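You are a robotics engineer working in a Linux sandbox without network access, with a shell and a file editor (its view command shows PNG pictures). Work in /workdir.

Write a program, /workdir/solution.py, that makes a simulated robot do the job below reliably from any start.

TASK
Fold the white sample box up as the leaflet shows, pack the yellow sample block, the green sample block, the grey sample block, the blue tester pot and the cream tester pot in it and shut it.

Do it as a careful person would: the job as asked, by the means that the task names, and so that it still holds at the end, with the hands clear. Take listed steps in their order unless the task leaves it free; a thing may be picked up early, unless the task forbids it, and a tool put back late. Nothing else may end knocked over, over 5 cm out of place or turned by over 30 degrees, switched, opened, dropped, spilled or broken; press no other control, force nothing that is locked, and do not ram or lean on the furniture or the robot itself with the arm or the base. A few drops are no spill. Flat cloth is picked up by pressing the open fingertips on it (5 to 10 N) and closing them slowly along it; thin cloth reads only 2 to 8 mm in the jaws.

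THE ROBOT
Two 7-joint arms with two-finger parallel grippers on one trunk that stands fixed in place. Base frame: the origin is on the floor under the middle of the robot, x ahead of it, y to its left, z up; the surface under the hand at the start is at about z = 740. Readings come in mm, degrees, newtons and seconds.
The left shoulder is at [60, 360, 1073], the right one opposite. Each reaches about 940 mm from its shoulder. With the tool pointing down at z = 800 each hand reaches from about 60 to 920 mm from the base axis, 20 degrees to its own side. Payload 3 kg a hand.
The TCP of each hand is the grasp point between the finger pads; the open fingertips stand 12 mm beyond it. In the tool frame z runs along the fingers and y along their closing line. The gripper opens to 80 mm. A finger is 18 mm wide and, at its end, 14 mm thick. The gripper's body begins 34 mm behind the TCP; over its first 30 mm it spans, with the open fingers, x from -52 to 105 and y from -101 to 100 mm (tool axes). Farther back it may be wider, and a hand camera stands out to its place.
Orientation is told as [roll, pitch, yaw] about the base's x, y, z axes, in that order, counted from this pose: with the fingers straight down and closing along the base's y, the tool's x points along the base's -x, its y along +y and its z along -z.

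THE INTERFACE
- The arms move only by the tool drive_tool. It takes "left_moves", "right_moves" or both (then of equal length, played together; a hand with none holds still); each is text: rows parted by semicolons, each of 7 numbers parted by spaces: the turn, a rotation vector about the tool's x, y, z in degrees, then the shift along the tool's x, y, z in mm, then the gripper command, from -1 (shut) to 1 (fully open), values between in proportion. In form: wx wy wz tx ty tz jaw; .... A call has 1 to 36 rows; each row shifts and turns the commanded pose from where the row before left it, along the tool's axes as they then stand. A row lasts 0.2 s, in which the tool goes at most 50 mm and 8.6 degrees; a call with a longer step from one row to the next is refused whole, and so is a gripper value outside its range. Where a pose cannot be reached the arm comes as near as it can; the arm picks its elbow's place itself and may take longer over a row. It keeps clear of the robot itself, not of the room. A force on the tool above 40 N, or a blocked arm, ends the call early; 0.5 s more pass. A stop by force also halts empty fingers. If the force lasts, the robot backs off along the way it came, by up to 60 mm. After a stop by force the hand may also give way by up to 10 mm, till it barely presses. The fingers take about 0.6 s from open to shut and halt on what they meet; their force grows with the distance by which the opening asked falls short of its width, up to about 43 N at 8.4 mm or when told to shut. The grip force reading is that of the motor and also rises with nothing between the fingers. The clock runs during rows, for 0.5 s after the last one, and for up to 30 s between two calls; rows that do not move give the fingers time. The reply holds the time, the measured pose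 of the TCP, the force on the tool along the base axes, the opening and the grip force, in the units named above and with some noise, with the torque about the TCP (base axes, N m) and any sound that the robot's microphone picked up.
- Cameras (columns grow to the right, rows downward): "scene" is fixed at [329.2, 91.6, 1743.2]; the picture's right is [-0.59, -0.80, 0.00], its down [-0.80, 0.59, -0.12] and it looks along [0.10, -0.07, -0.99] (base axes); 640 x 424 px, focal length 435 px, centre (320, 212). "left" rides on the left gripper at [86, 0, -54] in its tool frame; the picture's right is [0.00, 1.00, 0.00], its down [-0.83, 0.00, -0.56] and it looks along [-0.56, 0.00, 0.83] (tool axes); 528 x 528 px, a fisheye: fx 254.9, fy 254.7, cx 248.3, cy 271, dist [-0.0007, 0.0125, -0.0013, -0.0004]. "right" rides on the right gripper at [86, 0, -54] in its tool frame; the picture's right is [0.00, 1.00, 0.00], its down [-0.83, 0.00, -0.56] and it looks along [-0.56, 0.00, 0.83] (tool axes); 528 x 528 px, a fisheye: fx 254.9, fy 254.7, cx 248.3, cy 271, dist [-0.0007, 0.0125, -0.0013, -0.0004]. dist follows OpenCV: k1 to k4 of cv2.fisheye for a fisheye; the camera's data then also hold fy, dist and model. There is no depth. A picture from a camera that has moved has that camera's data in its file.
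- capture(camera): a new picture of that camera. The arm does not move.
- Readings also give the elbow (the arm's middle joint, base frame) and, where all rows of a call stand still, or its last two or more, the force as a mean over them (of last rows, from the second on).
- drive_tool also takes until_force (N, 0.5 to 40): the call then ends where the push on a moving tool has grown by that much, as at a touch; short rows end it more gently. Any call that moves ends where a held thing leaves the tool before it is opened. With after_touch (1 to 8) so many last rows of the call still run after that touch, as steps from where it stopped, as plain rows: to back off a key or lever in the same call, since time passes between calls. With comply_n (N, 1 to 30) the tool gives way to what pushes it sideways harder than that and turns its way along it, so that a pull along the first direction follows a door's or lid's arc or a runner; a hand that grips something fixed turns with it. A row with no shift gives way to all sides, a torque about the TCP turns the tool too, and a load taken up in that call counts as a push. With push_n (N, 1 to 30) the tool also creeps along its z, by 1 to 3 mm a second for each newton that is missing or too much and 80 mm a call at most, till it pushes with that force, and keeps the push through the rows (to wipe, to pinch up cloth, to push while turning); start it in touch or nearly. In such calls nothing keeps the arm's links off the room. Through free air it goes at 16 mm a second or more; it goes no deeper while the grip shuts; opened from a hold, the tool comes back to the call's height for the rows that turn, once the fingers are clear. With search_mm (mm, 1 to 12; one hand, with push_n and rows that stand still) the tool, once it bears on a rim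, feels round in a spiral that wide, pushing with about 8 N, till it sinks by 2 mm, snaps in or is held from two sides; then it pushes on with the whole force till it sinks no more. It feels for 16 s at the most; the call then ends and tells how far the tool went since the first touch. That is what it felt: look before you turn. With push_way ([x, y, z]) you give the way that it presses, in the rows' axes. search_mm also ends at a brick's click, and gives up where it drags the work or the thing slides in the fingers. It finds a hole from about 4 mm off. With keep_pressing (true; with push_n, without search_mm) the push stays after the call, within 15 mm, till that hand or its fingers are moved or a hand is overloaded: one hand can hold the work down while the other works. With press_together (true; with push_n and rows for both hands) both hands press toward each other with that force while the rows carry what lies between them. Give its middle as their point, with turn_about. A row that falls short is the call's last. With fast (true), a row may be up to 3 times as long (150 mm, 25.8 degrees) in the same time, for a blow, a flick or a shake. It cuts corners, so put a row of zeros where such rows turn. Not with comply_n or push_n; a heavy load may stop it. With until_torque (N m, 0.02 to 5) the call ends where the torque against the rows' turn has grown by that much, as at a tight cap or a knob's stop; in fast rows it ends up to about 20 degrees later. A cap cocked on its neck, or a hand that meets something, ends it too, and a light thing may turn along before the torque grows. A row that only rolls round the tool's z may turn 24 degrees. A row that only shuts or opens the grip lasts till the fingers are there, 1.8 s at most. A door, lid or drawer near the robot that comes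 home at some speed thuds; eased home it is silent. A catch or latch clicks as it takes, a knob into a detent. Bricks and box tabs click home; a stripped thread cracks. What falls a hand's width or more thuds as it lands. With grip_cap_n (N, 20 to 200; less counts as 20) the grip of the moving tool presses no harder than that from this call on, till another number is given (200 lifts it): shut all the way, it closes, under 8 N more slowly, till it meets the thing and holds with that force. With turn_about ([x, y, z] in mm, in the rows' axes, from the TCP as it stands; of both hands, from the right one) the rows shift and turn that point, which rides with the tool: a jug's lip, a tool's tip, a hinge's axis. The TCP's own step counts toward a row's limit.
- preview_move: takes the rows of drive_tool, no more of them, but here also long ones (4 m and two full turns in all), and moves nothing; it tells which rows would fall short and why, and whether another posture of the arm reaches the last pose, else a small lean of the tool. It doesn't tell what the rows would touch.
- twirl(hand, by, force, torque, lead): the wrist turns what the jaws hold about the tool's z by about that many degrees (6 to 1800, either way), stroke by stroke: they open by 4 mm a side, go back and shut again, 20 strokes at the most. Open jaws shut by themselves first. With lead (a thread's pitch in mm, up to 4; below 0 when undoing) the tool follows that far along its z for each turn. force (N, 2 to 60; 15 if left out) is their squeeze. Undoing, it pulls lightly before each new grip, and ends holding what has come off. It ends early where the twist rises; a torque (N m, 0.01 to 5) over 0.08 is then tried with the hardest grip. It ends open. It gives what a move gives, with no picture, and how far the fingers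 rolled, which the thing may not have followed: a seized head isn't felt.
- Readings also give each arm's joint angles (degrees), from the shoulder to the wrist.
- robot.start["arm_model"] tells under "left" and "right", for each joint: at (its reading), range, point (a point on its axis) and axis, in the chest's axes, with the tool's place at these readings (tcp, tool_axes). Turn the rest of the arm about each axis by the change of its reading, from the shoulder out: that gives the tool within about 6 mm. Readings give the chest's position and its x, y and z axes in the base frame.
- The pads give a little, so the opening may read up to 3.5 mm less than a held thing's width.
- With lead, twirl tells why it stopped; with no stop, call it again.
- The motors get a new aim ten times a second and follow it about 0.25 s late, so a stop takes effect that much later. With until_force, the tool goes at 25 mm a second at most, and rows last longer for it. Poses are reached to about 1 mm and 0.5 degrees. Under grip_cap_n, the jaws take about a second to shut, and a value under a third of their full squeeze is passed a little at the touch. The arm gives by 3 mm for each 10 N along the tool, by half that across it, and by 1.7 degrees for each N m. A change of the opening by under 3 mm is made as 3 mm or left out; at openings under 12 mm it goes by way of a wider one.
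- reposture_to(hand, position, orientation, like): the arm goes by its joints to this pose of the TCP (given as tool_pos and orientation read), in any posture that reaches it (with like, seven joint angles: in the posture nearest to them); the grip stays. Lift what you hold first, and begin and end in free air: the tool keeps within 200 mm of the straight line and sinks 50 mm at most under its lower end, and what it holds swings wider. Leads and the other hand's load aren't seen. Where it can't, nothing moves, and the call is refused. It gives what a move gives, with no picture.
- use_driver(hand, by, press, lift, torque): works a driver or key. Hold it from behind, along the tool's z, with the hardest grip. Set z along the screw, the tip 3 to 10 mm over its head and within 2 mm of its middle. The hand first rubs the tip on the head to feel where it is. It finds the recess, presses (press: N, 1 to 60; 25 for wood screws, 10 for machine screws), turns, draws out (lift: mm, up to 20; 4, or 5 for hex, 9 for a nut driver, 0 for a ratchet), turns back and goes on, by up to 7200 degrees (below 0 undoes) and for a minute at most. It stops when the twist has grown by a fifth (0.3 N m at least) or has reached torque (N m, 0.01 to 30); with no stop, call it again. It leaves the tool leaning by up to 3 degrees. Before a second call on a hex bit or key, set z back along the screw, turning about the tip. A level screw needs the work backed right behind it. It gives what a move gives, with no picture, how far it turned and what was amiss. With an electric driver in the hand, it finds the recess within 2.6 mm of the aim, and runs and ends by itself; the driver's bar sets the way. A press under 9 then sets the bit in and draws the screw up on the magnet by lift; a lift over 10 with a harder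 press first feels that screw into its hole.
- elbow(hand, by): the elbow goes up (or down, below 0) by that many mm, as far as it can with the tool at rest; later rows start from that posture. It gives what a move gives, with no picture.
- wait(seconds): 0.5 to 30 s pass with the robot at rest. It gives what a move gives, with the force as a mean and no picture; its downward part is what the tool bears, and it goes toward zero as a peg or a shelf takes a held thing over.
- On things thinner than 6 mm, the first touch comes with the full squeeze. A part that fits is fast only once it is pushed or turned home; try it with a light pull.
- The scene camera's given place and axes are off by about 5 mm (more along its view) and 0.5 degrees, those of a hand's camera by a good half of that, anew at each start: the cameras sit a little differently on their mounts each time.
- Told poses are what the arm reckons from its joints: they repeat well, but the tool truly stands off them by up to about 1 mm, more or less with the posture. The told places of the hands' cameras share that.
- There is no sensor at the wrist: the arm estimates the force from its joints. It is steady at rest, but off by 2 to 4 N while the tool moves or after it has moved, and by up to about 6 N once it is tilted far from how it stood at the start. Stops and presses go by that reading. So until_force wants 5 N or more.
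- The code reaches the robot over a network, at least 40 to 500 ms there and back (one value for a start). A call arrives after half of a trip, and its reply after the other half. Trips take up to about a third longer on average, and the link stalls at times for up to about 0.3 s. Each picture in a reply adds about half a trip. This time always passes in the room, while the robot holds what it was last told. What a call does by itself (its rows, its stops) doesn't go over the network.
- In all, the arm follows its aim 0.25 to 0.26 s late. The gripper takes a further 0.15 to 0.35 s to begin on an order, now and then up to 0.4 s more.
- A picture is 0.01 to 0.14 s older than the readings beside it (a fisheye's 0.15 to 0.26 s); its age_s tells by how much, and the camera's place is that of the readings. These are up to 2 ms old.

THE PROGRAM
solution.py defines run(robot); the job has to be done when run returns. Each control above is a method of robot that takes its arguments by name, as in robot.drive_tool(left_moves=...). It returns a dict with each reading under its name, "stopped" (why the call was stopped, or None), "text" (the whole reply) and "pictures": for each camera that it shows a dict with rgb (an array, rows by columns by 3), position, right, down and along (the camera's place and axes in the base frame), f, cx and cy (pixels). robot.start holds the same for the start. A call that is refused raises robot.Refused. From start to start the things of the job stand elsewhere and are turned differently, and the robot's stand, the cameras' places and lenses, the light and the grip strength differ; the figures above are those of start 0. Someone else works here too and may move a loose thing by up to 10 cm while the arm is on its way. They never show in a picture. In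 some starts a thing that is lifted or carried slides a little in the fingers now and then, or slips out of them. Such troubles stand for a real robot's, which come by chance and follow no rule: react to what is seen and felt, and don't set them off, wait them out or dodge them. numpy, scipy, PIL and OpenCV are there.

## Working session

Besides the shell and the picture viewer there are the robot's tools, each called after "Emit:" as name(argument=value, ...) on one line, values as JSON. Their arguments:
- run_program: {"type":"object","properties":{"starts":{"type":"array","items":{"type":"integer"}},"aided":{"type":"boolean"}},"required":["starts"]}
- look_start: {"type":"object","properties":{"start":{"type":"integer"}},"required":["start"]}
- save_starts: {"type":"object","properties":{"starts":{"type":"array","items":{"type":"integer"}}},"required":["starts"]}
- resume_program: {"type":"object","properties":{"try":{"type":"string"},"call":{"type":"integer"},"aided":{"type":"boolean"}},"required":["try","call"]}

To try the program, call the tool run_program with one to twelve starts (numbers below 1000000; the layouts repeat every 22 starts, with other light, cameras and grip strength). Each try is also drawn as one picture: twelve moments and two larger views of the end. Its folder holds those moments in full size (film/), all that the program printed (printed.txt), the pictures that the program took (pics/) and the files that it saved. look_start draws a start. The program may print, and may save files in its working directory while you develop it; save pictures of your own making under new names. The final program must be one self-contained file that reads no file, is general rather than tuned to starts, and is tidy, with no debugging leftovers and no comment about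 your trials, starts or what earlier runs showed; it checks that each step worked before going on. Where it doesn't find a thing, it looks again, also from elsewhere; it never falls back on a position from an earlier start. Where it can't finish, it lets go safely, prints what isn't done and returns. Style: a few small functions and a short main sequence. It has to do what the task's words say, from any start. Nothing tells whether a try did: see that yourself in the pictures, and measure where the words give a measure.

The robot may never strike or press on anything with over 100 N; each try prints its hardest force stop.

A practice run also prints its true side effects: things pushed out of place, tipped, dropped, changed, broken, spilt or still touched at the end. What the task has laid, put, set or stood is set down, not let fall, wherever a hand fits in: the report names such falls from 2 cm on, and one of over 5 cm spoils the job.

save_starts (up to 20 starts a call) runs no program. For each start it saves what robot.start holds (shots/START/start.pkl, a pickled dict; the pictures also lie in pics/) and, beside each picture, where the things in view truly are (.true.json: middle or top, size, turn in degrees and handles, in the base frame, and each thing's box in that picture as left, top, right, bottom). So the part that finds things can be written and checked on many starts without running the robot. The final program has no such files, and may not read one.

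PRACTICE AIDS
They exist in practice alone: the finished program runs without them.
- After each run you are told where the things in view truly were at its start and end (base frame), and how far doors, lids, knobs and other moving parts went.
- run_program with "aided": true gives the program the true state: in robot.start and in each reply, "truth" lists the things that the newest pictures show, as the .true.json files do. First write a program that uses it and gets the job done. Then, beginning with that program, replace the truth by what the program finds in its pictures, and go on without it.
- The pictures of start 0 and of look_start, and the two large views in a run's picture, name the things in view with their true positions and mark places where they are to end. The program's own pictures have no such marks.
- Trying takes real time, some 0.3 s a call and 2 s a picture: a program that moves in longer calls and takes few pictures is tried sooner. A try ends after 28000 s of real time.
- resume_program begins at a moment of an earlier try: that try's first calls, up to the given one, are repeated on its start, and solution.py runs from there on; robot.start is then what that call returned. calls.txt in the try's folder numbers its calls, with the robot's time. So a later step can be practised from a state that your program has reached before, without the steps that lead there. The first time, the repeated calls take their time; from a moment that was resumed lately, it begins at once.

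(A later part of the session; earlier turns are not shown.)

```bash
cd /workdir && cat src/d_bench.py
```

```text
# ---------------------------------------------------------------- the bench

class Item:
    """A sample on the table; tilt is the lean of the fingers that are to grasp it."""

    def __init__(self, name, x, y, yaw, tilt=0):
        self.name, self.frame, self.block, self.tilt = name, Frame(x, y, yaw), 'block' in name, tilt

    def off(self, points):
        half, radius = ((20, 27.5), 0) if self.block else ((0, 0), 21)
        return np.linalg.norm(np.maximum(np.abs(self.frame.local(points)[..., :2]) - half, 0), axis=-1) - radius

    def rim(self):
        return (BLOCK if self.block else POT)[:, :3] @ self.frame.axes.T + self.frame.origin

    def width(self, turn):
        return 42 if not self.block else 55 if abs(wrap(turn, 180)) < 45 else 40

    def grasp(self, turn):
        return self.frame.pose((0, 0, 8), stance(turn) @ rot(Y, self.tilt))


def fit_item(views, name, spots, finest):
    """Find a sample by its hue; the grey one, which hardly differs from the table, by its label and its edges."""
    block, colours = 'block' in name, COLOURS[name]
    poses = np.array([(x, y, yaw) for x, y, _ in spots for yaw in range(0, 360 if block else 1, 20)])
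    sign = (lambda view: view.like(colours), BLOCK if block else POT) if colours else (View.pale, LABEL)
    pose, score, view = max(((*fit([view], *sign, poses, 6, finest), view) for view in views), key=lambda found: found[1])
    if not colours:
        poses = np.array([pose, [*Frame(*pose)(0, -32, 0)[:2], pose[2] + 180]])
        pose, _ = fit([view], lambda view: view.bright / .15, BLOCK * [1, 1, 1, 1, 1, 0], poses, 2, finest, np.abs)
    return Item(name, *pose) if score > .55 else None


class Bench:
    """The two arms and what their cameras have found."""

    def __init__(self, robot):
        self.robot, self.clicks, self.attempt = robot, 0, 0
        self.leaflet, self.end, self.box, self.tipped, self.upright = None, 330, None, False, False
        self.items, self.packed, self.blocked = {}, {}, []
        self.arms = [Arm(self, 'left'), Arm(self, 'right')]

    def off_fixtures(self, points):
        """The distance from the leaflet, from the door past one end of the bench and from the things at its other end."""
        x, y, _ = np.moveaxis(points, -1, 0)
        if not self.leaflet:
            return np.minimum(points[..., 2] - TABLE - 265, np.hypot(np.maximum(0, 390 - y), np.maximum(0, np.abs(x - 290) - 50)))
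        u, v, z = np.moveaxis(self.leaflet.local(points), -1, 0)
        way = np.sign(self.leaflet.yaw)
        before, along_bench = way * (x - self.leaflet.x) + 160, 860 - self.end + way * y
        door = np.hypot(np.maximum(0, self.end + 50 - way * y - .6 * np.minimum(0, before + 60)), np.maximum(0, before))
        leaflet = np.max([np.abs(u) - 210, .44 * z - .9 * v, z - 265, v - 195], axis=0)
        scrap_tray = np.max([along_bench, np.abs(before - 320) - 62, z - 30], axis=0)
        return np.min([leaflet, door, scrap_tray, np.maximum(along_bench + 80, z - np.clip(265 + v, 140, 265))], axis=0)

    def off_box(self, points):
        """The least distance of points from those parts of the box that may stand up."""
        x, y, z = self.box.local(points).T
        parts = ([(-83, 83, 45), (75, 275, 185)] if self.upright else [(-83, 115, 150), (115, 310, 40)] if self.tipped else
                 [(-83, 83, 48)] if self.clicks else [(-140, 135, 45)])
        return min(np.max([np.abs(x) - 83, first - y, y - last, z - top], axis=0).min() for first, last, top in parts)

    def room(self, item, turn):
        """How far the hand that grasps an item keeps from the leaflet, the box and the other items."""
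        p, R = item.grasp(turn)
        half = item.width(turn) / 2 + 6
        body = p + HAND @ R.T
        fingers = p + grid((-9, 9, 9), (-half - 14, half + 14, half / 3), (0, 0, 1)) @ R.T
        rooms = [self.off_fixtures(body).min()]
        rooms += [other.off(fingers).min() + 5 for other in self.items.values() if other.name != item.name]
        return min(*rooms, self.off_box(np.vstack([body, fingers])) + 5)

    def rest(self):
        """Bring the hands home: the higher one first, unless the other arm is in its way."""
        with suppress(Trouble, self.robot.Refused):
            max(self.arms, key=lambda arm: arm.pose[0][2]).rest()
        for arm in self.arms:
            arm.let_go()
        for arm in sorted(self.arms, key=lambda arm: arm.side * arm.pose[0][1]):
            arm.rest()

    @property
    def home(self):
        """The point between the resting hands; from behind the leaflet it lies farther out and away from the door."""
        return np.array([690, min(0, self.end - 492), 1130] if self.leaflet and self.leaflet.yaw > 0 else [600, 0, 1130])

    def survey(self):
        self.rest()
        self.views = [arm.look() for arm in self.arms]

    def tour(self, arm):
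        """Views from over the middle of the work, with the hand turned three ways."""
        self.rest()
        middle, views = self.box(0, 60, 320) if self.box else (600, 0, TABLE + 380), []
        y = self.home[1] + 50 * arm.side
        middle = np.clip(middle, (520, y - 80, 0), (640, y + 80, 2000))
        for yaw in (0, -80, -160):
            arm.go((middle, stance(yaw * arm.side) @ DOWN))
            views.append(arm.look())
        arm.rest()
        return views

    def search(self, name, look):
        """What look finds in the survey's views, or else in views from other places."""
        found = look(self.views)
        for arm in self.arms:
            found = found or look(self.tour(arm))
        if not found:
            raise Trouble(f'the {name} is not to be seen')
        return found

    def find_leaflet(self, finest):
        def look(views):
            pose, score = fit(views, View.white, LEAFLET, poses, 12, finest)
            return score > .3 and Frame(*pose)

        poses = np.vstack([grid((620, 880, 12), (-200, 200, 12), (-104, -76, 3.5)), grid((380, 560, 12), (-200, 250, 12), (76, 104, 3.5))])
        self.leaflet = self.search('leaflet', look)

    def find_blank(self):
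        def look(views):
            pose, score = fit(views, View.white, BLANK, poses[self.leaflet.local(poses)[:, 1] < -130], 16, 6)
            return score > .35 and Frame(*pose[:2], wrap(pose[2], 180), 1 if abs(wrap(pose[2])) < 90 else -1)

        poses = grid((300, 820, 16), (-300, 300, 16), (0, 355, 5))
        self.box = self.search('blank', look)

    def find_end(self):
        """How far to the side the bench ends; past that end, the floor shows redder than the top."""
        way, ends = np.sign(self.leaflet.yaw), np.arange(300, 560, 4)
        view = self.views[int(way < 0)]
        poses = np.array([(self.leaflet.x + 150 * way, way * end, 90 - 90 * way) for end in ends])
        steps = view.steps(view.hue @ [-4, 4], outline([(200, 0, 0), (-200, 0, 0)]), poses, 5)
        self.end = ends[np.nansum(steps, 1).argmax()]

    def fit_box(self, views, shape, far, step):
        """The best place for an outline of the box near the place where it was, and its score."""
        box = self.box
        poses = grid((-far, far, step), (-far, far, step), (-far / 4, far / 4, step / 2)) + box.numbers
        (x, y, yaw), score = fit(views, View.card, shape * [box.side, 1, 1, box.side, 1, 1], poses, step, 2.6)
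        return Frame(x, y, wrap(yaw, 180), box.side), score

    def find_box(self, shape):
        """Find the box by the outline that it should have, or else by another, which also tells whether it stands on its base."""
        def look(views):
            found = []
            for points in (shape, BENT_FLAP, TRAY) if self.clicks else (shape, LID):
                found += [(*self.fit_box(views, points, *extent), points) for extent in ((8, 2), (120, 8))]
                box, score, points = max(found, key=lambda found: found[1])
                if score > (.65 if self.clicks else .42):
                    break
            return score > .4 and (box, points)

        self.survey()
        self.box, self.shape = self.search('box', look)
        self.upright = self.shape is TRAY
        return self.box

    def confirm(self, arm):
        """Make sure that the box has not been moved since it was found; gives the views, that of the arm first."""
        views = [arm.look(), arm.other.look()]
        here, anywhere = (max(self.fit_box([view], self.shape, *extent)[1] for view in views) for extent in ((4, 2), (104, 8)))
        if anywhere > max(.4 if len(self.shape) > 60 else .75, here + .1) + .05 * self.attempt:
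            raise Trouble('the box has been moved')
        return views

    def check_gone(self, panel, rest):
        """Make sure that an outline is no longer where it was, seen from the rest of the box."""
        self.find_box(rest)
        if self.shape is rest and self.fit_box(self.views, panel, 4, 2)[1] > .4:
            raise Trouble('the card did not fold')

    def find_items(self):
        spots = grid((-602, 602, 7), (-400, 110, 7), (0, 0, 1)) @ self.leaflet.axes.T + self.leaflet.origin
        spots = spots[(self.off_fixtures(spots) > 15) & (np.abs(spots[:, 1] * np.sign(self.leaflet.yaw) + 445 - self.end) < 445)]
        for name in [name for name in COLOURS if name not in self.packed]:
            self.items[name] = self.search(name, lambda views: fit_item(views, name, spots, 3) or self.items.get(name))
            u, v, _ = self.box.local(self.items[name].frame.origin)
            if self.upright and max(abs(u), abs(v)) < 75:
                self.packed[name] = Item(name, u, v, self.box.side * (self.items.pop(name).frame.yaw - self.box.yaw)), 0

    def parking(self, item, zone):
        """Spots for a sample, best first: well off a zone, and along the leaflet, or away from the door where the leaflet leaves little room."""
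        rear, local = self.leaflet.yaw > 0, grid((-600, 600, 12), (-290, -50, 12), (0, 0, 1))
        spots = local @ self.leaflet.axes.T + self.leaflet.origin
        clear = cdist(spots[:, :2], zone[:, :2]).min(1)
        cost = np.linalg.norm(spots - item.frame.origin, axis=1) - local[:, 1] + 2 * rear * spots[:, 1] - 4 * np.minimum(clear, 70)
        low, high = (self.end - 860, self.end - 80) if rear else (-295, 295)
        free = (low < spots[:, 1]) & (spots[:, 1] < high) & (clear > 28) & (self.off_fixtures(spots) > 40)
        return spots[free][np.argsort(cost[free])]

    def pose(self, *place):
        return self.box.pose(*place)

    def berth(self, shape, gap, y, room):
        """Where the box is to lie: square to the leaflet, near a gap and a y, and where room tells that the hands fit."""
        here, way, tried = self.box, np.sign(self.leaflet.yaw), []
        yaw, y = wrap(self.leaflet.yaw + 90, 180), y * here.side + .6 * self.home[1]
        foot = self.leaflet.x - np.tan(np.radians(yaw)) * (y - self.leaflet.y)
        gap = gap if way > 0 else np.clip(foot - 470, 260, 330 if self.upright else 260)
        for offset in sorted(grid((-60, 60, 20), (-200, 200, 40), (0, 0, 1)), key=np.linalg.norm):
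            self.box = Frame(*Frame(foot + way * gap, y, yaw)(*offset)[:2], yaw, here.side)
            clear = self.off_fixtures(footprint(self.box, shape)).min()
            tried.append((min(clear, room()) if clear > 10 else -np.inf, self.box))
            if tried[-1][0] > FAIR + 2 * self.attempt:
                break
        self.box = here
        return max(tried, key=lambda found: found[0])[1]


def get_ready(bench):
    """Find the leaflet and the blank, and learn from the blank how each camera sits."""
    bench.survey()
    bench.find_leaflet(8)
    bench.find_end()
    bench.find_blank()
    bench.back, bench.front = bench.arms[::bench.box.side]
    for arm, first in zip(bench.arms, bench.views):
        arm.mount = calibrate([first, *bench.tour(arm)], bench.box.numbers)
    bench.find_leaflet(4)


# ---------------------------------------------------------------- moving the samples

def take(bench, arm, item, turn, way):
    """Look at an item from close by and grasp it, in a posture that suits the way that it is to go."""
    arm.approach(80, item.grasp(turn), *way)
    (near, far), spots = bench.confirm(arm), item.frame.origin + grid((-126, 126, 7), (-126, 126, 7), (0, 0, 1))
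    seen = fit_item([near], item.name, spots, 1.5) or fit_item([far], item.name, spots, 3)
    if not seen:
        del bench.items[item.name]
        raise Trouble(f'the {item.name} is not where it was')
    yaw = item.frame.yaw + wrap(seen.frame.yaw - item.frame.yaw, 180) * item.block
    seen = bench.items[item.name] = Item(item.name, seen.frame.x, seen.frame.y, yaw, item.tilt)
    if bench.room(seen, turn) < 2 or arm.plan(seen.grasp(turn))[1] < 0:
        raise Trouble(f'there is no room to grasp the {item.name}')
    arm.move(above(seen.grasp(turn), 60), above(seen.grasp(turn), 24), jaw=item.width(turn) + 14)
    if arm.move(seen.grasp(turn), step=4, until_force=8):
        raise Trouble(f'the fingers came down on the {item.name}')
    arm.grip(0, grip_cap_n=20)
    if not -5 < arm.width - item.width(turn) < 12:
        raise Trouble(f'the {item.name} was not grasped')


def put(arm, way):
    """Carry what the hand holds along a way and set it down; tells whether it found room there, and else puts it back."""
    width, start = float(arm.width), arm.aim
    for route in (way, [above(way[-1], 60), *way[-2::-1], start]):
        arm.move((arm.aim[0] * [1, 1, 0] + route[0][0] * Z, arm.aim[1]), *route[1:-1], above(route[-1], 45), step=25)
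        if arm.width < width - 12:
            raise Trouble('a sample slipped out of the fingers')
        arm.move(route[-1], step=4, until_force=8)
        if arm.pose[0][2] < route[-1][0][2] + 13:
            break
    arm.grip(width + 7)
    arm.move(above(arm.aim, 60), step=10)
    return route is way


def grasps(bench, item, turns):
    """The ways (room, arm, turn) to grasp an item, the roomiest first."""
    ways = []
    for turn in turns:
        room = bench.room(item, turn)
        for arm in bench.arms if room > 4 else ():
            near = arm.side * item.frame.y / 100
            ways.append((min(room, arm.plan(item.grasp(turn))[1], 20) + near - abs(wrap(turn, 90)) * item.block, arm, turn))
    return sorted((way for way in ways if way[0] > -20), key=lambda way: -way[0])


def lowest_way(bench, start, goal):
    """The way to carry a sample from one grasp to another, no higher than the box makes needful."""
    load = np.vstack([HAND, grid((-30, 30, 30), (-30, 30, 30), (20, 20, 1))])
    for height in (45, 70, 200):
        way = [above(start, height), above(goal, height), goal]
        if min(bench.off_box(p + load @ R.T) for p, R in subdivided(way[:2], 25, 20)) > 5:
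            break
    return way


def shift(bench, found, zone, wanted=lambda item: True):
    """Set an item down at the best free spot outside a zone; tells whether there was one."""
    zone = np.vstack([zone, *(other.rim() for other in bench.items.values() if other.name != found.name)])
    turns = [turn for turn in range(0, 360, 15) if abs(wrap(turn, 90)) < 20]
    ways = [(score - abs(item.tilt), arm, turn, item) for item in (Item(found.name, *found.frame.numbers, tilt) for tilt in (0, -10, 10))
            for score, arm, turn in grasps(bench, item, turns)]
    ways = sorted(ways, key=lambda way: -way[0])[:16]
    for ceiling, (_, arm, turn, item) in product((100, 300), ways[bench.attempt:] + ways[:bench.attempt]):
        start, square, spots = item.grasp(turn), turn - wrap(turn, 90) * item.block, bench.parking(item, zone)
        least = min(10, arm.room_for([start]) - 2)
        while len(spots) and least > 2:
            options = [Item(item.name, *spots[0, :2], bench.leaflet.yaw + yaw - square, item.tilt) for yaw in (90, 0, 180, 270)]
            options = [moved for moved in options if moved.off(zone).min() > 8 and bench.room(moved, square) > 10]
            for moved in sorted(options, key=lambda moved: abs(wrap(moved.frame.yaw + square - item.frame.yaw - turn)) // 60):
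                way, parked = lowest_way(bench, start, moved.grasp(square)), Item(item.name, *moved.frame.numbers)
                if way[0][0][2] < TABLE + ceiling and arm.plan(way[-1])[1] > FAIR and arm.room_for([start, *way]) > least:
                    if not wanted(parked):
                        break
                    take(bench, arm, item, turn, way)
                    if not put(arm, way):
                        raise Trouble('the spot is not free')
                    bench.items[item.name] = parked
                    return True
            spots = spots[np.linalg.norm(spots - spots[0], axis=1) > (40 if options else 0)]
    return False


def footprint(box, shape):
    """Points all over the table area that the box covers."""
    middle = grid((-81, 81, 27), (min(-83, *shape[:, 1]), 296, 16), (0, 0, 1))
    return np.vstack([middle, shape[:, :3] * [1, 1, 0]]) @ box.axes.T + box.origin


SLOTS = [('block', 0, 52, 90), ('pot', 0, 5, 90), ('pot', 0, -42, 90), ('block', -47, -2, 0), ('block', 47, -2, 0)]
SPARE = np.vstack([grid((-18, 18, 6), (-42, 42, 6), (90, 90, 1)), grid((-48, 48, 6), (-14, 16, 6), (0, 0, 1))])


def next_slot(bench):
    """A slot and its layer: the first of the plan that is free, else the roomiest place on the floor or on a packed sample."""
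    def merit(slot, layer):
        item, contents = Item(*slot), [*bench.packed.values(), *bench.blocked]
        reach = item.width(0) / 2 + 18
        points = np.vstack([item.rim(), item.frame.origin + grid((-9, 9, 9), (-reach, reach, reach / 5), (0, 0, 1)) @ item.frame.axes.T])
        gap = min([10] + [other.off(points).min() for other, level in contents if level == layer])
        miss = min([99] + [np.linalg.norm(other.frame.origin - item.frame.origin) for other, level in bench.packed.values() if not level])
        return gap - layer * (4 + miss / 2)

    kinds = [kind for kind in ('block', 'pot') if any(kind in name for name in bench.items)]
    planned = [slot for slot in SLOTS if slot[0] in kinds and merit(slot, 0) > 4.5]
    slots = [(kind, *place) for kind in kinds for place in [*(slot[1:] for slot in SLOTS), *SPARE]]
    return (planned[0], 0) if planned else max(product(slots, (0, 1)), key=lambda found: merit(*found))


def in_slot(bench, slot, layer=0):
    """The poses of a hand that sets a sample into a slot; near the lid, its camera has to point away from it."""
    _, u, v, yaw = slot
    return [bench.pose((u, v, 11 + 19 * layer), stance(yaw - half_turn)) for half_turn in (0, 180)[:1 + (v < 25)]]


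def packing_ways(bench, item, goals, least):
    """Some ways (score, item, arm, turn, poses) to carry an item to a goal, low and round the open lid or else over it."""
    box, ways = bench.box, []
    x, y, _ = box.local(item.frame.origin)
    corners = [(x, y), (200 * np.sign(x), y), (200 * np.sign(x), -30)] if y > -30 or abs(x) > 200 else [(x, y)]
    for (score, arm, turn), goal in product(grasps(bench, item, range(0, 360, 180 if item.block else 30)), goals):
        start = item.grasp(turn)
        for route, height in ((corners, 82), ([(x, y)], 200)) if len(ways) < 6 and arm.plan(goal)[1] > least else ():
            way = [(box(*corner, height), start[1]) for corner in route + [(0, -30)]]
            way += [(way[-1][0], goal[1]), (box(0, -30, 82), goal[1]), above(goal, TABLE + 82 - goal[0][2]), goal]
            room = arm.room_for([start, *way])
            if room > least:
                ways.append((score + min(room, 20) + 3 * np.trace(start[1].T @ goal[1]) - height / 5, item, arm, turn, way))
                break
    return ways


def pack(bench, count, handed_over=False):
    """With so many samples in the box, put in one more; where no hand can, hand one over to the other hand first."""
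    def room():
        reach = max(bench.front.room_for([goal]) for goal in in_slot(bench, SLOTS[count]))
        return min(reach, bench.front.room_for(righting(bench, 0)))

    box = prepare(bench, TRAY, 250, -120, room)
    if len(bench.packed) > count:
        return
    slot, layer = next_slot(bench)
    items, goals = [item for item in bench.items.values() if slot[0] in item.name], in_slot(bench, slot, layer)
    least, zone = 8 - 2 * bench.attempt, footprint(box, TRAY)
    ways = sorted((way for item in items for way in packing_ways(bench, item, goals, least)), key=lambda way: -way[0])
    if not ways:
        if handed_over or not any(shift(bench, item, zone, lambda parked: packing_ways(bench, parked, goals, least + 5)) for item in items):
            raise Trouble(f'no {slot[0]} can be carried to the box')
        return pack(bench, count, True)
    _, item, arm, turn, way = ways[bench.attempt * 2 % len(ways)]
    take(bench, arm, item, turn, way)
    if not put(arm, way):
        bench.blocked.append((Item(*slot), layer))
        raise Trouble('the slot is not free')
    del bench.items[item.name]
    if np.linalg.norm(bench.find_box(TRAY).origin - box.origin) > 12:
        raise Trouble('the box has been moved')
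    bench.packed[item.name] = Item(*slot), layer


# ---------------------------------------------------------------- moving the box

def low_corner(turn):
    return 9 * np.sign(round(turn[2, 0], 3))


class Hold:
    """A hand that presses the card down at a point, leaving room for the way that the other hand is to go."""

    def __init__(self, arm, point, turn, way=tuple, target=None):
        self.arm, self.place, self.way, self.target = arm, (point, turn, (low_corner(turn), 0, TIP)), way, target

    def spots(self):
        return [box.pose(*self.place) for box in (self.arm.bench.box, self.target) if box]

    def room(self):
        return self.arm.room_for(self.spots(), self.way())

    def press(self, jaw, force=26):
        arm, bench, spots = self.arm, self.arm.bench, self.spots()
        arm.approach(jaw, *spots, then=self.way())
        bench.confirm(arm)
        radius = self.place[0][1] - 72.5
        if bench.upright and radius > 0:
            swing = [radius * (np.array([0, *cs(angle)]) - Y) @ bench.box.axes.T for angle in range(55, 5, -6)]
            arm.move(*[(spots[0][0] + offset, spots[0][1]) for offset in swing], step=6)
        arm.move(above(spots[0], 7))
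        self.offset = bench.box.origin - arm.pose[0]
        if not arm.touch(above(spots[0], -6)):
            raise Trouble('there is no card to hold down')
        arm.press(force)

    def follow(self):
        """Shift the frame of the box by as much as the holding hand has given way."""
        self.arm.settle()
        bench = self.arm.bench
        bench.box = Frame(*(self.arm.pose[0] + self.offset)[:2], bench.box.yaw, bench.box.side)


def along(pose, box, target):
    """The poses of a hand that rides with the box to a new place."""
    frames = [box.toward(target, share) for share in np.linspace(0, 1, 7)[1:]]
    return [(frame(*box.local(pose[0])), frame.axes @ box.axes.T @ pose[1]) for frame in frames]


def slide(bench, target):
    """Slide the box over the table with the fingertips on its lid."""
    holds = [Hold(arm, (0, 150, 2), stance(yaw), target=target) for arm, yaw in ((bench.back, -90), (bench.front, 90))]
    hold = max(holds, key=lambda hold: min(hold.room(), 20))
    hold.press(60 if bench.tipped else 80, 16)
    hold.arm.move(*along(hold.arm.aim, bench.box, bench.box.toward(target, 1.08)), step=5, push_n=16)
    bench.box = target


def at_wall(bench, tipped, z=30):
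    """The pose that pinches a side wall of the tray, which is tipped about its back crease."""
    return bench.pose([0, 81.5, 1.5] + rot(X, -tipped) @ [-81.5, -121.5, z - 1.5], stance(90, -tipped))


def righting(bench, tipped):
    return [at_wall(bench, tipped, 70)] + [at_wall(bench, angle) for angle in range(tipped, -1, -10)]


def carry_tray(bench, target, tipped=0):
    """Take the tray by a side wall, set it on its base and slide it to a place."""
    arm, way = bench.front, righting(bench, tipped)
    arm.approach(40, *way, *along(way[-1], bench.box, target))
    arm.move(*way[:2], step=20)
    arm.pinch()
    arm.move(*[at_wall(bench, angle) for angle in range(tipped, -1, -2)])
    arm.move(*along(arm.aim, bench.box, target), step=10)
    arm.grip(30)
    bench.box = target


def prepare(bench, shape, gap, y, room, fingers=()):
    """Look at the bench, clear the samples out of the way and bring the box to its berth, or near it where that will do."""
    target, moves = None, 0
    for _ in range(14):
        box = bench.find_box(shape)
        bench.find_items()
        target = target or bench.berth(shape, gap, y, room)
        far, turn = np.linalg.norm(target.origin - box.origin), abs(target.yaw - box.yaw)
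        if far < 5 and turn < 2 or far < 40 and turn < 6 and room() > FAIR - 5 * moves:
            target = box
        zone = np.vstack([footprint(box.toward(target, share), shape) for share in np.linspace(0, 1, 9)]
                         + [target(*spot, 0) + grid((-16, 16, 16), (-16, 16, 16), (0, 0, 1)) for spot in fingers])
        in_the_way = [item for item in bench.items.values() if item.off(zone).min() < 3]
        if in_the_way:
            if not any(shift(bench, item, zone) for item in sorted(in_the_way, key=lambda item: -bench.leaflet.local(item.frame.origin)[1])):
                raise Trouble('there is no free spot for a sample')
        elif target is box:
            return box
        else:
            (carry_tray if bench.upright else slide)(bench, target)
            moves += 1
    raise Trouble('the box does not come to lie clear')
```

```bash
cd /workdir && cp -r src bak/src_ctx11 && cat src/a_base.py | sed -n 1,93p && cat dev/hook.py && W=150 ./pq 79 21 7 7 | head -50
```

```text
"""Fold the sample box, pack the five samples in it and shut it.

The box frame has its origin under the middle of the base and y toward the lid. The hand on
the side of the front wall is called front, the hand on the side of the lid is called back.
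"""
import re
from contextlib import suppress
from itertools import product

import cv2
import numpy as np
from scipy.ndimage import map_coordinates
from scipy.optimize import minimize
from scipy.spatial.distance import cdist
from scipy.spatial.transform import Rotation

X, Y, Z = np.eye(3)
DOWN = np.diag([-1.0, 1.0, -1.0])
TABLE = 740.0
TIP = 12.0


class Trouble(Exception):
    """A step did not come out as it should."""


# ---------------------------------------------------------------- geometry

def rot(axis, degrees):
    return Rotation.from_rotvec(np.multiply.outer(np.radians(degrees), axis)).as_matrix()


def cs(degrees):
    return np.cos(np.radians(degrees)), np.sin(np.radians(degrees))


def wrap(degrees, period=360):
    return (degrees + period / 2) % period - period / 2


def grid(*ranges):
    axes = [np.arange(low, high + step / 2, step) for low, high, step in ranges]
    return np.stack(np.meshgrid(*axes), -1).reshape(-1, len(axes))


def stance(yaw, lean=0, tilt=0):
    """A turn of the hand from straight down: about z, then x (lean), then y (tilt)."""
    return rot(Y, tilt) @ rot(X, lean) @ rot(Z, yaw)


def above(pose, by):
    return pose[0] + by * Z, pose[1]


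def backed(pose, by):
    """A pose drawn back along the fingers till it is higher by so much."""
    return pose[0] + by * pose[1][:, 2] / pose[1][2, 2], pose[1]


def subdivided(poses, step, turn_step):
    """The poses after the first, with more put in between so that no step is longer than these."""
    fine = []
    for (p0, R0), (p, R) in zip(poses, poses[1:]):
        turn = Rotation.from_matrix(R0.T @ R).as_rotvec(degrees=True)
        n = int(np.ceil(max(1, np.linalg.norm(p - p0) / step, np.linalg.norm(turn) / turn_step)))
        fine += [(p0 + (p - p0) * k / n, R0 @ rot(turn, k / n)) for k in range(1, n + 1)]
    return fine


class Frame:
    """A frame on the table top; side = -1 mirrors its y, so that one recipe serves both hands."""

    def __init__(self, x, y, yaw, side=1):
        self.x, self.y, self.yaw, self.side = x, y, yaw, side
        self.flip = np.diag([1.0, side, 1.0])
        self.axes = rot(Z, yaw) @ self.flip
        self.origin, self.numbers = np.array([x, y, TABLE]), np.array([x, y, yaw + 90 - 90 * side])

    def __call__(self, *point):
        return self.origin + self.axes @ np.array(point, float)

    def local(self, points):
        return (points - self.origin) @ self.axes

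    def pose(self, point, turn, tool=(0, 0, TIP)):
        """The pose of the TCP that brings a point of the tool to a point of this frame."""
        R = self.axes @ turn @ DOWN @ self.flip
        return self(*point) - R @ self.flip @ np.array(tool, float), R

    def toward(self, other, share):
        return Frame(*(self.origin + share * (other.origin - self.origin))[:2], self.yaw + share * (other.yaw - self.yaw), self.side)




# ================================================================ DEV HOOK
import json, time, traceback
TRUTH, CALLS, CLOCK, SHOWN = {}, [0], [0], {}


say = print


def print(*a, **k):
    with open('log.txt', 'a') as f:
        say(*a, file=f, **k)
    if a and str(a[0]).startswith(('FAILED', 'Trouble', 'END')):
        say(STEP[0], *[str(x)[:110] for x in a])


STEP, BENCH = [0], []


def peek(tag, arm):
    if PEEK:
        r = arm.bench.robot.wait(seconds=.5)
        for a in arm.bench.arms:
            arm.bench.robot.capture(camera=a.name)
        print('     ', tag, 'tip', np.round(arm.bench.box.local(arm.pose[0] + arm.pose[1][:, 2] * TIP), 1), 'w', arm.width, 'F', np.round(r[arm.name + '_wrist_force']), end='')
        hinges()


def note(tag, *v):
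    print('   ', tag, *[np.round(x, 1) if not isinstance(x, str) else x for x in v])


class Spy:
    def __init__(self, robot):
        self.r, self.start, self.Refused = robot, robot.start, robot.Refused

    def __getattr__(self, name):
        def call(**k):
            r = getattr(self.r, name)(**k)
            CALLS[0] += 1
            CLOCK[0] = r.get('time_s', CLOCK[0])
            if name != 'capture' and BENCH and BENCH[0].box:
                b, f = BENCH[0], [f for f in traceback.extract_stack() if f.name not in ('call', 'move', 'grip', 'touch', 'press', 'g')][-1]
                line = '%d %s:%d ' % (CALLS[0], f.name, f.lineno)
                for tag, a in (('F', b.front), ('B', b.back)) if hasattr(b, 'front') else ():
                    p, o = np.array(r[a.name + '_tool_pos']), r[a.name + '_orientation']
                    p = b.box.local(p + (Rotation.from_euler('xyz', o, degrees=True).as_matrix() @ DOWN)[:, 2] * TIP)
                    if p[2] < 300:
                        line += '%s(%.1f %.1f %.1f) w%.1f f[%d %d %d] ' % (tag, *p, r[a.name + '_gripper_width'], *np.round(np.array(r[a.name + '_wrist_force']) @ b.box.axes))
                say(line + str(r['stopped'] or '')[:260], file=open('replies.txt', 'a'))
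            if name == 'capture':
                TRUTH.update({t['name']: dict(t, at=CALLS[0]) for t in r.get('truth', [])})
            if (r.get('stopped') and ('until_force' not in k or 'its limit' in r['text'])) or 'out of reach' in r['text']:
                print('    !! call', CALLS[0], ['%s:%d' % (f.name, f.lineno) for f in traceback.extract_stack()[-4:-2]], str(r['stopped'])[:70], [l[:150] for l in r['text'].split('\n') if 'out of reach' in l], *[np.round(r[n + '_joint angles']).astype(int).tolist() for n in ('left', 'right')])
            if 'heard' in r['text']:
                print('    >> call', CALLS[0], [l for l in r['text'].split('\n') if 'heard' in l])
            return r
        return call


def hinges():
    b = TRUTH.get('white sample box')
    if b:
        now = {''.join(w[0] for w in n[17:].split()): round(t.get('now', 0)) for n, t in sorted(TRUTH.items()) if n.startswith('white sample box ')}
        now['tilt'] = round(b['tilt'])
        print('', *['%s=%d' % (k, v) for k, v in now.items() if abs(v - SHOWN.get(k, 0)) > 1], end='')
        SHOWN.update({k: v for k, v in now.items() if abs(v - SHOWN.get(k, 0)) > 1})
    print()


def err(name, x, y, yaw, period=360):
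    t = TRUTH.get(name)
    return '%s(%.1f %.1f %.1f)' % (name.split()[0], x - t['centre'][0], y - t['centre'][1], wrap(yaw - t['yaw'], period)) if t else ''


def spy(owner, name, after):
    f = owner[name] if isinstance(owner, dict) else getattr(owner, name)

    def g(*a, **k):
        r = f(*a, **k)
        after(r, *a)
        return r
    g.__name__ = name
    owner.__setitem__(name, g) if isinstance(owner, dict) else setattr(owner, name, g)


SCORE, SCORES = [0], []
spy(globals(), 'fit', lambda r, *a: SCORE.__setitem__(0, r[1]))
spy(Bench, 'find_box', lambda r, b, *a: (print('    call', CALLS[0], 'box', np.round([r.x, r.y, r.yaw], 1), *SCORES, err('white sample box', r.x, r.y, r.yaw, 180)[5:], end=''), hinges(), SCORES.clear()))
def items_seen(r, b, *a):
    bad = [err(n, i.frame.x, i.frame.y, i.frame.yaw * i.block, 180 if i.block else 1e-3) for n, i in b.items.items() if n in TRUTH and np.hypot(*(i.frame.origin[:2] - TRUTH[n]['centre'][:2])) > 5.5]
    if bad or len(b.items) + len(b.packed) < 5:
        print('    items', len(b.items), *bad)


spy(Bench, 'find_items', items_seen)
spy(Bench, 'fit_box', lambda r, b, v, shape, far, step: SCORES.append('%d:%.2f' % (far, r[1])))
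spy(Bench, 'find_leaflet', lambda r, b, f: note('leaflet', [b.leaflet.x, b.leaflet.y, b.leaflet.yaw], SCORE[0] * 10))
spy(globals(), 'next_slot', lambda r, b: (r[1] or r[0] != SLOTS[len(b.packed)]) and note('slot', r[0][0], r[0][1:], r[1]))
spy(Bench, 'tour', lambda r, b, a: note('tour', a.name))
spy(Bench, 'find_end', lambda r, b: note('end', b.end))
spy(globals(), 'calibrate', lambda r, *a: note('mount', r))
spy(globals(), 'take', lambda r, b, arm, item, *a: note('took', item.name, arm.name, arm.width, err(item.name, b.items[item.name].frame.x, b.items[item.name].frame.y, b.items[item.name].frame.yaw, 180)))


def save(*a):
    say(*a, file=open('states.txt', 'a'), flush=True)


def dump(b):
    F = lambda f: f and [round(float(v), 2) for v in (f.x, f.y, f.yaw)] + [f.side]
    return json.dumps(dict(call=CALLS[0], leaflet=F(b.leaflet), end=float(b.end), box=F(b.box), upright=b.upright, packed={n: F(i.frame)[:3] + [l] for n, (i, l) in b.packed.items()}, clicks=b.clicks,
                           items={n: F(i.frame)[:3] for n, i in b.items.items()}, mounts=[np.round(a.mount, 2).tolist() for a in b.arms]))


def run(robot):
    b = Bench(Spy(robot))
    BENCH.append(b)
    if STATE:
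        CALLS[0] = STATE['call']
        b.leaflet, b.box, b.upright, b.packed = Frame(*STATE['leaflet']), Frame(*STATE['box']), STATE['upright'], {}
        for k, n in enumerate(STATE['packed']):
            v = STATE['packed'][n] if isinstance(STATE['packed'], dict) else (*SLOTS[k][1:], 0)
            b.packed[n] = Item(n, *v[:3]), v[3]
        b.end, b.clicks, b.tipped = STATE['end'], STATE['clicks'], FIRST > 8
        b.items = {n: Item(n, *v) for n, v in STATE['items'].items()}
        b.back, b.front = b.arms[::b.box.side]
        for a, m in zip(b.arms, STATE['mounts']):
            a.mount = np.array(m)
    if 'test' in globals():
        return test(b)
    for i, (name, step, *arguments) in list(enumerate(steps()))[FIRST:LAST + 1]:
        save('STATE', i, dump(b))
        STEP[0] = i
        print('==', i, name, 't=%d' % CLOCK[0], 'cpu=%d' % time.process_time())
        try:
            assert insist(b, step, *arguments)
        except Exception as e:
            print('FAILED', repr(e), [(f.name, f.lineno) for f in traceback.extract_tb(e.__traceback__)][1:])
            break
    else:
        b.rest()
        save('STATE', i + 1, dump(b))
    for c in ('left', 'right', 'scene'):
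        b.robot.capture(camera=c)
    hinges()
    print('END', CALLS[0], *['%s=%d' % kv for kv in SHOWN.items()])
== 7 fold the front wall t=923 cpu=141
 415 box [472.9 28.8 7.7] 120:0.77 (0.9 -0.2 -0.3) lbe=85
Trouble: the front wall is not between the fingers
 463 box [474.3 26.3 8. ] 120:0.69 (0.3 -1.7 0.0) iw=5 lfe=87 rbe=84
 scoop 0.1 1.3 5.2 -1.7
 !! 492 ['insist:1225', 'fold_front:1097'] stopped in row 2 (left hand): the force on the tool passed its limit a [] [-29, 48, 55, 126, -64, 42, -100]
Trouble: the left arm was held up
 !! 502 ['rest:526', 'rest:443'] stopped (left hand): the held thing left the tool; the commanded pose [] [-50, 35, 83, 128, -43, 56, -109] [-81, 32, 
 >> 502 ['heard: thud']
Trouble: the left arm was held up
 509 box [491.6 52.1 7.1] 120:0.48 (4.6 1.1 -0.9) fw=50 iw=25 ls=84 rs=87 wt=49
 528 box [477.8 5.5 7. ] 120:0.53 (6.8 -0.5 -1.0) rbe=86
Trouble: the front wall is not between the fingers
 576 box [479.2 5. 7.3] 120:0.47 (6.2 0.0 -0.7) iw=53
Trouble: the front wall is not between the fingers
FAILED AssertionError() []
 fw=7 iw=92 lbe=87 lfe=89 rfe=89 wt=82
END 612 rfe=89 rs=87 rbe=86 lfe=89 ls=84 lbe=87 iw=92 fw=7 wt=82
```

```bash
cd /workdir && cat src/b_eye.py; cat mk; cat dev/ed.py
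```

```text
# ---------------------------------------------------------------- seeing

def outline(corners, drop=0, spacing=12):
    """Rows of (x, y, z, normal x, normal y, height of the side face) along anticlockwise corners."""
    rows = []
    for a, b in zip(np.array(corners, float), np.array(corners[1:], float)):
        count = max(1, round(np.linalg.norm(b - a) / spacing))
        normal = np.cross(b - a, Z)[:2] / np.linalg.norm((b - a)[:2])
        rows += [(*(a + (b - a) * (k + .5) / count), *normal, drop) for k in range(count)]
    return np.array(rows)


def mirrored(*parts):
    half = np.vstack(parts)
    return np.vstack([half, half * [-1, 1, 1, -1, 1, 1]])


WINGS = mirrored(outline([(90, 142, 2), (101, 153, 2), (115.5, 177, 2), (115.5, 261, 2), (88, 270.5, 2)], 2, 6))
FLAP = mirrored(outline([(69.5, 290, 2), (61.5, 320, 2), (0, 320, 2)], 2, 6))
BENT_FLAP = mirrored(outline([(69.5, 287, 8), (61.5, 307, 30), (0, 307, 30)], 0, 4))
FRONT = mirrored(outline([(0, -179.5, 3), (28, -179.5, 3)], 3, 6), outline([(28, -182, 3), (60, -182, 3)], 3, 6),
                 outline([(76, -179.5, 3), (77.5, -142, 3)], 3, 6))
SIDES = mirrored(outline([(126, -117, 3), (126, -80, 3), (128, -77, 3), (128, 77, 3), (126, 80, 3), (126, 113, 3)], 3, 6))
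TRAY = mirrored(outline([(0, -83, 50), (83, -83, 50), (83, 70, 48.5)], 48, 6))
LID = np.vstack([WINGS, FLAP])
BLANK = np.vstack([LID, FRONT, SIDES])
LEAFLET = outline([(-210, 0, 0), (210, 0, 0)], 0, 6)
LABEL = mirrored(outline([(0, -22.5, 18), (15, -22.5, 18), (15, -9.5, 18), (0, -9.5, 18)], 0, 5))
BLOCK = np.vstack([mirrored(outline([(0, -27.5, 18), (20, -27.5, 18), (20, 27.5, 18), (0, 27.5, 18)], 18, 5)), LABEL * [1, 1, 1, -1, -1, 1]])
POT = mirrored(outline([(21 * cs(a)[1], -21 * cs(a)[0], 19) for a in range(0, 181, 18)], 8))
COLOURS = {'yellow sample block': [(.33, -.66, -.4)], 'green sample block': [(-.29, -.39, -.8), (-.15, -.17, -.2)],
           'grey sample block': [], 'blue tester pot': [(-.52, .38, -.8)], 'cream tester pot': [(.16, -.31, .05)]}


class View:
    """A picture as log brightness and hue, with the table as its neutral grey."""

    def __init__(self, picture, mount=np.zeros(6)):
        self.lens = picture
        self.remount(mount)
        rgb = cv2.GaussianBlur(picture['rgb'].astype(np.float32), (0, 0), .7) + 3
        if picture.get('model') == 'fisheye':
            rows, columns = np.indices(rgb.shape[:2])
            rgb[(rows > 330) | (np.hypot(columns - picture['cx'], rows - picture['cy']) > 285)] = np.nan
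        table = grid((350, 800, 15), (-320, 320, 15), (TABLE, TABLE, 1))
        rgb /= [np.nanmedian(self.sample(rgb[..., k] / rgb.mean(2), table)) for k in range(3)]
        chroma = (rgb[..., ::2] - rgb[..., 1:2]) / (rgb.mean(2, keepdims=True) + 10)
        self.bright = np.log(rgb.mean(2) / np.nanmedian(self.sample(rgb.mean(2), table)))
        self.hue = chroma / (np.linalg.norm(chroma, axis=2, keepdims=True) + .3)

    def remount(self, mount):
        """Correct the camera's told place by a shift (mm) and a turn (fifths of a degree)."""
        axes = np.array([self.lens[key] for key in ('right', 'down', 'along')]).T
        self.place, self.axes = self.lens['position'] + axes @ mount[:3], axes @ rot(mount[3:], .2)

    def sample(self, image, points):
        lens = self.lens
        x, y, z = np.moveaxis((points - self.place) @ self.axes, -1, 0)
        r = np.hypot(x, y) + 1e-9
        t = np.minimum(np.arctan2(r, z), 1.5)
        t = t * np.polyval([*lens['dist'][::-1], 1], t * t) if lens.get('model') == 'fisheye' else np.tan(t)
        pixels = [lens['cy'] + lens.get('fy', lens['f']) * t * y / r, lens['cx'] + lens['f'] * t * x / r]
        return map_coordinates(image, pixels, order=1, cval=np.nan)

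    def white(self):
        return self.bright / .35

    def card(self):
        """High on the card's white faces and on its brown cut edges."""
        return self.white() + self.hue @ [5, -5]

    def pale(self):
        """The brightness of whatever is grey, in warm light or in cold."""
        tint = cv2.GaussianBlur(self.hue, (3, 3), 1) @ [[4.8, .5], [1.4, -1.7]]
        return np.where(np.linalg.norm(tint, axis=2) < 1, self.bright / .7, np.nan)

    def like(self, colours):
        """High where the picture has one of the colours' hues and at least its brightness."""
        return 2 * np.exp(np.max([3 * np.minimum(0, self.bright - dimmest) - 2.5 * ((self.hue - hue) ** 2).sum(2) / np.dot(hue, hue)
                                  for *hue, dimmest in colours], axis=0))

    def steps(self, image, shape, poses, reach):
        """For each pose (x, y, yaw) and outline point, how much the image falls from inside to outside."""
        c, s = cs(poses[:, 2:])
        edge, normal = (np.stack([c * x - s * y, s * x + c * y, 0 * c * x], -1) for x, y in (shape.T[:2], shape.T[3:5]))
        edge += (poses * [1, 1, 0])[:, None] + np.outer(TABLE + shape[:, 2], Z)
        seen_face = (((self.place - edge) * normal).sum(2) > 0) * shape[:, 5]
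        outside = edge + reach * normal - seen_face[..., None] * Z
        return np.tanh(self.sample(image, edge - reach * normal) - self.sample(image, outside))


def fit(views, paint, shape, poses, step, finest=3.5, sense=np.array):
    """Beam search for the pose at which the outline parts the painted pictures best, and its score."""
    images = [paint(view) for view in views]
    around = grid(*[(-1, 1, 1)] * 3) * [1, 1, 114 / np.ptp(shape[:, :2], axis=0).max()]
    while True:
        points = shape[::1 + len(poses) * len(shape) // 2000000]
        steps = sense([view.steps(image, points, poses, max(step, finest)) for view, image in zip(views, images)])
        steps = np.nansum(steps, 0) / np.maximum(np.isfinite(steps).sum(0), 1)
        scores = steps.mean(1) - steps.std(1) / 3
        if step < .2:
            return poses[scores.argmax()], scores.max()
        step /= 2
        best = poses[np.argsort(-scores)[:int(10 + 10 * step)]]
        poses = np.unique((best[:, None] + around * step).reshape(-1, 3).round(3), axis=0)


def calibrate(views, pose):
    """The error of a camera's mount that makes its views of the flat blank agree."""
    images = [view.white() for view in views]

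    def misfit(guess, reach):
        for view in views:
            view.remount(guess[3:])
        at = (pose + guess[:3] * [1, 1, .2])[None]
        return .002 * guess[3:] @ guess[3:] - sum(np.nansum(view.steps(image, BLANK, at, reach)) for view, image in zip(views, images))

    guess = np.zeros(9)
    for reach in (6, 3, 2):
        guess = minimize(misfit, guess, (reach,), options={'eps': .02, 'maxiter': 60}).x
    return guess[3:]


#!/usr/bin/env python3
"""./mk [last] | ./mk RUN FIRST [LAST] | ./mk final"""
import os, sys, glob, json
a=sys.argv[1:]; src=''.join(open(f).read() for f in sorted(glob.glob('/workdir/src/[a-e]_*.py')))
if a==['final']: open('/workdir/solution.py','w').write(src); sys.exit()
state,first,last=None,0,99
if len(a)==1: last=int(a[0])
if len(a)>1:
    d=glob.glob('/workdir/runs/%03d_start%s'%(int(a[0].split(':')[0]),(a[0]+':*').split(':')[1]))[0]; first=int(a[1]); last=int(a[2]) if len(a)>2 else 99
    state=[json.loads(l.split(' ',2)[2]) for l in open(d+'/states.txt') if l.startswith('STATE %d '%first)][-1]
    print('resume',d.split('/')[-1],'call',state['call'])
open('/workdir/solution.py','w').write(src+open('/workdir/dev/hook.py').read()+'\nSTATE, FIRST, LAST, PEEK = %r, %d, %d, %r\n'%(state,first,last,bool(os.environ.get('PEEK'))))
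def sub(p,*pairs):
    p='/workdir/'+p; s=open(p).read()
    for a,b in pairs:
        assert a in s,(p,a); s=s.replace(a,b)
    open(p,'w').write(s)
```

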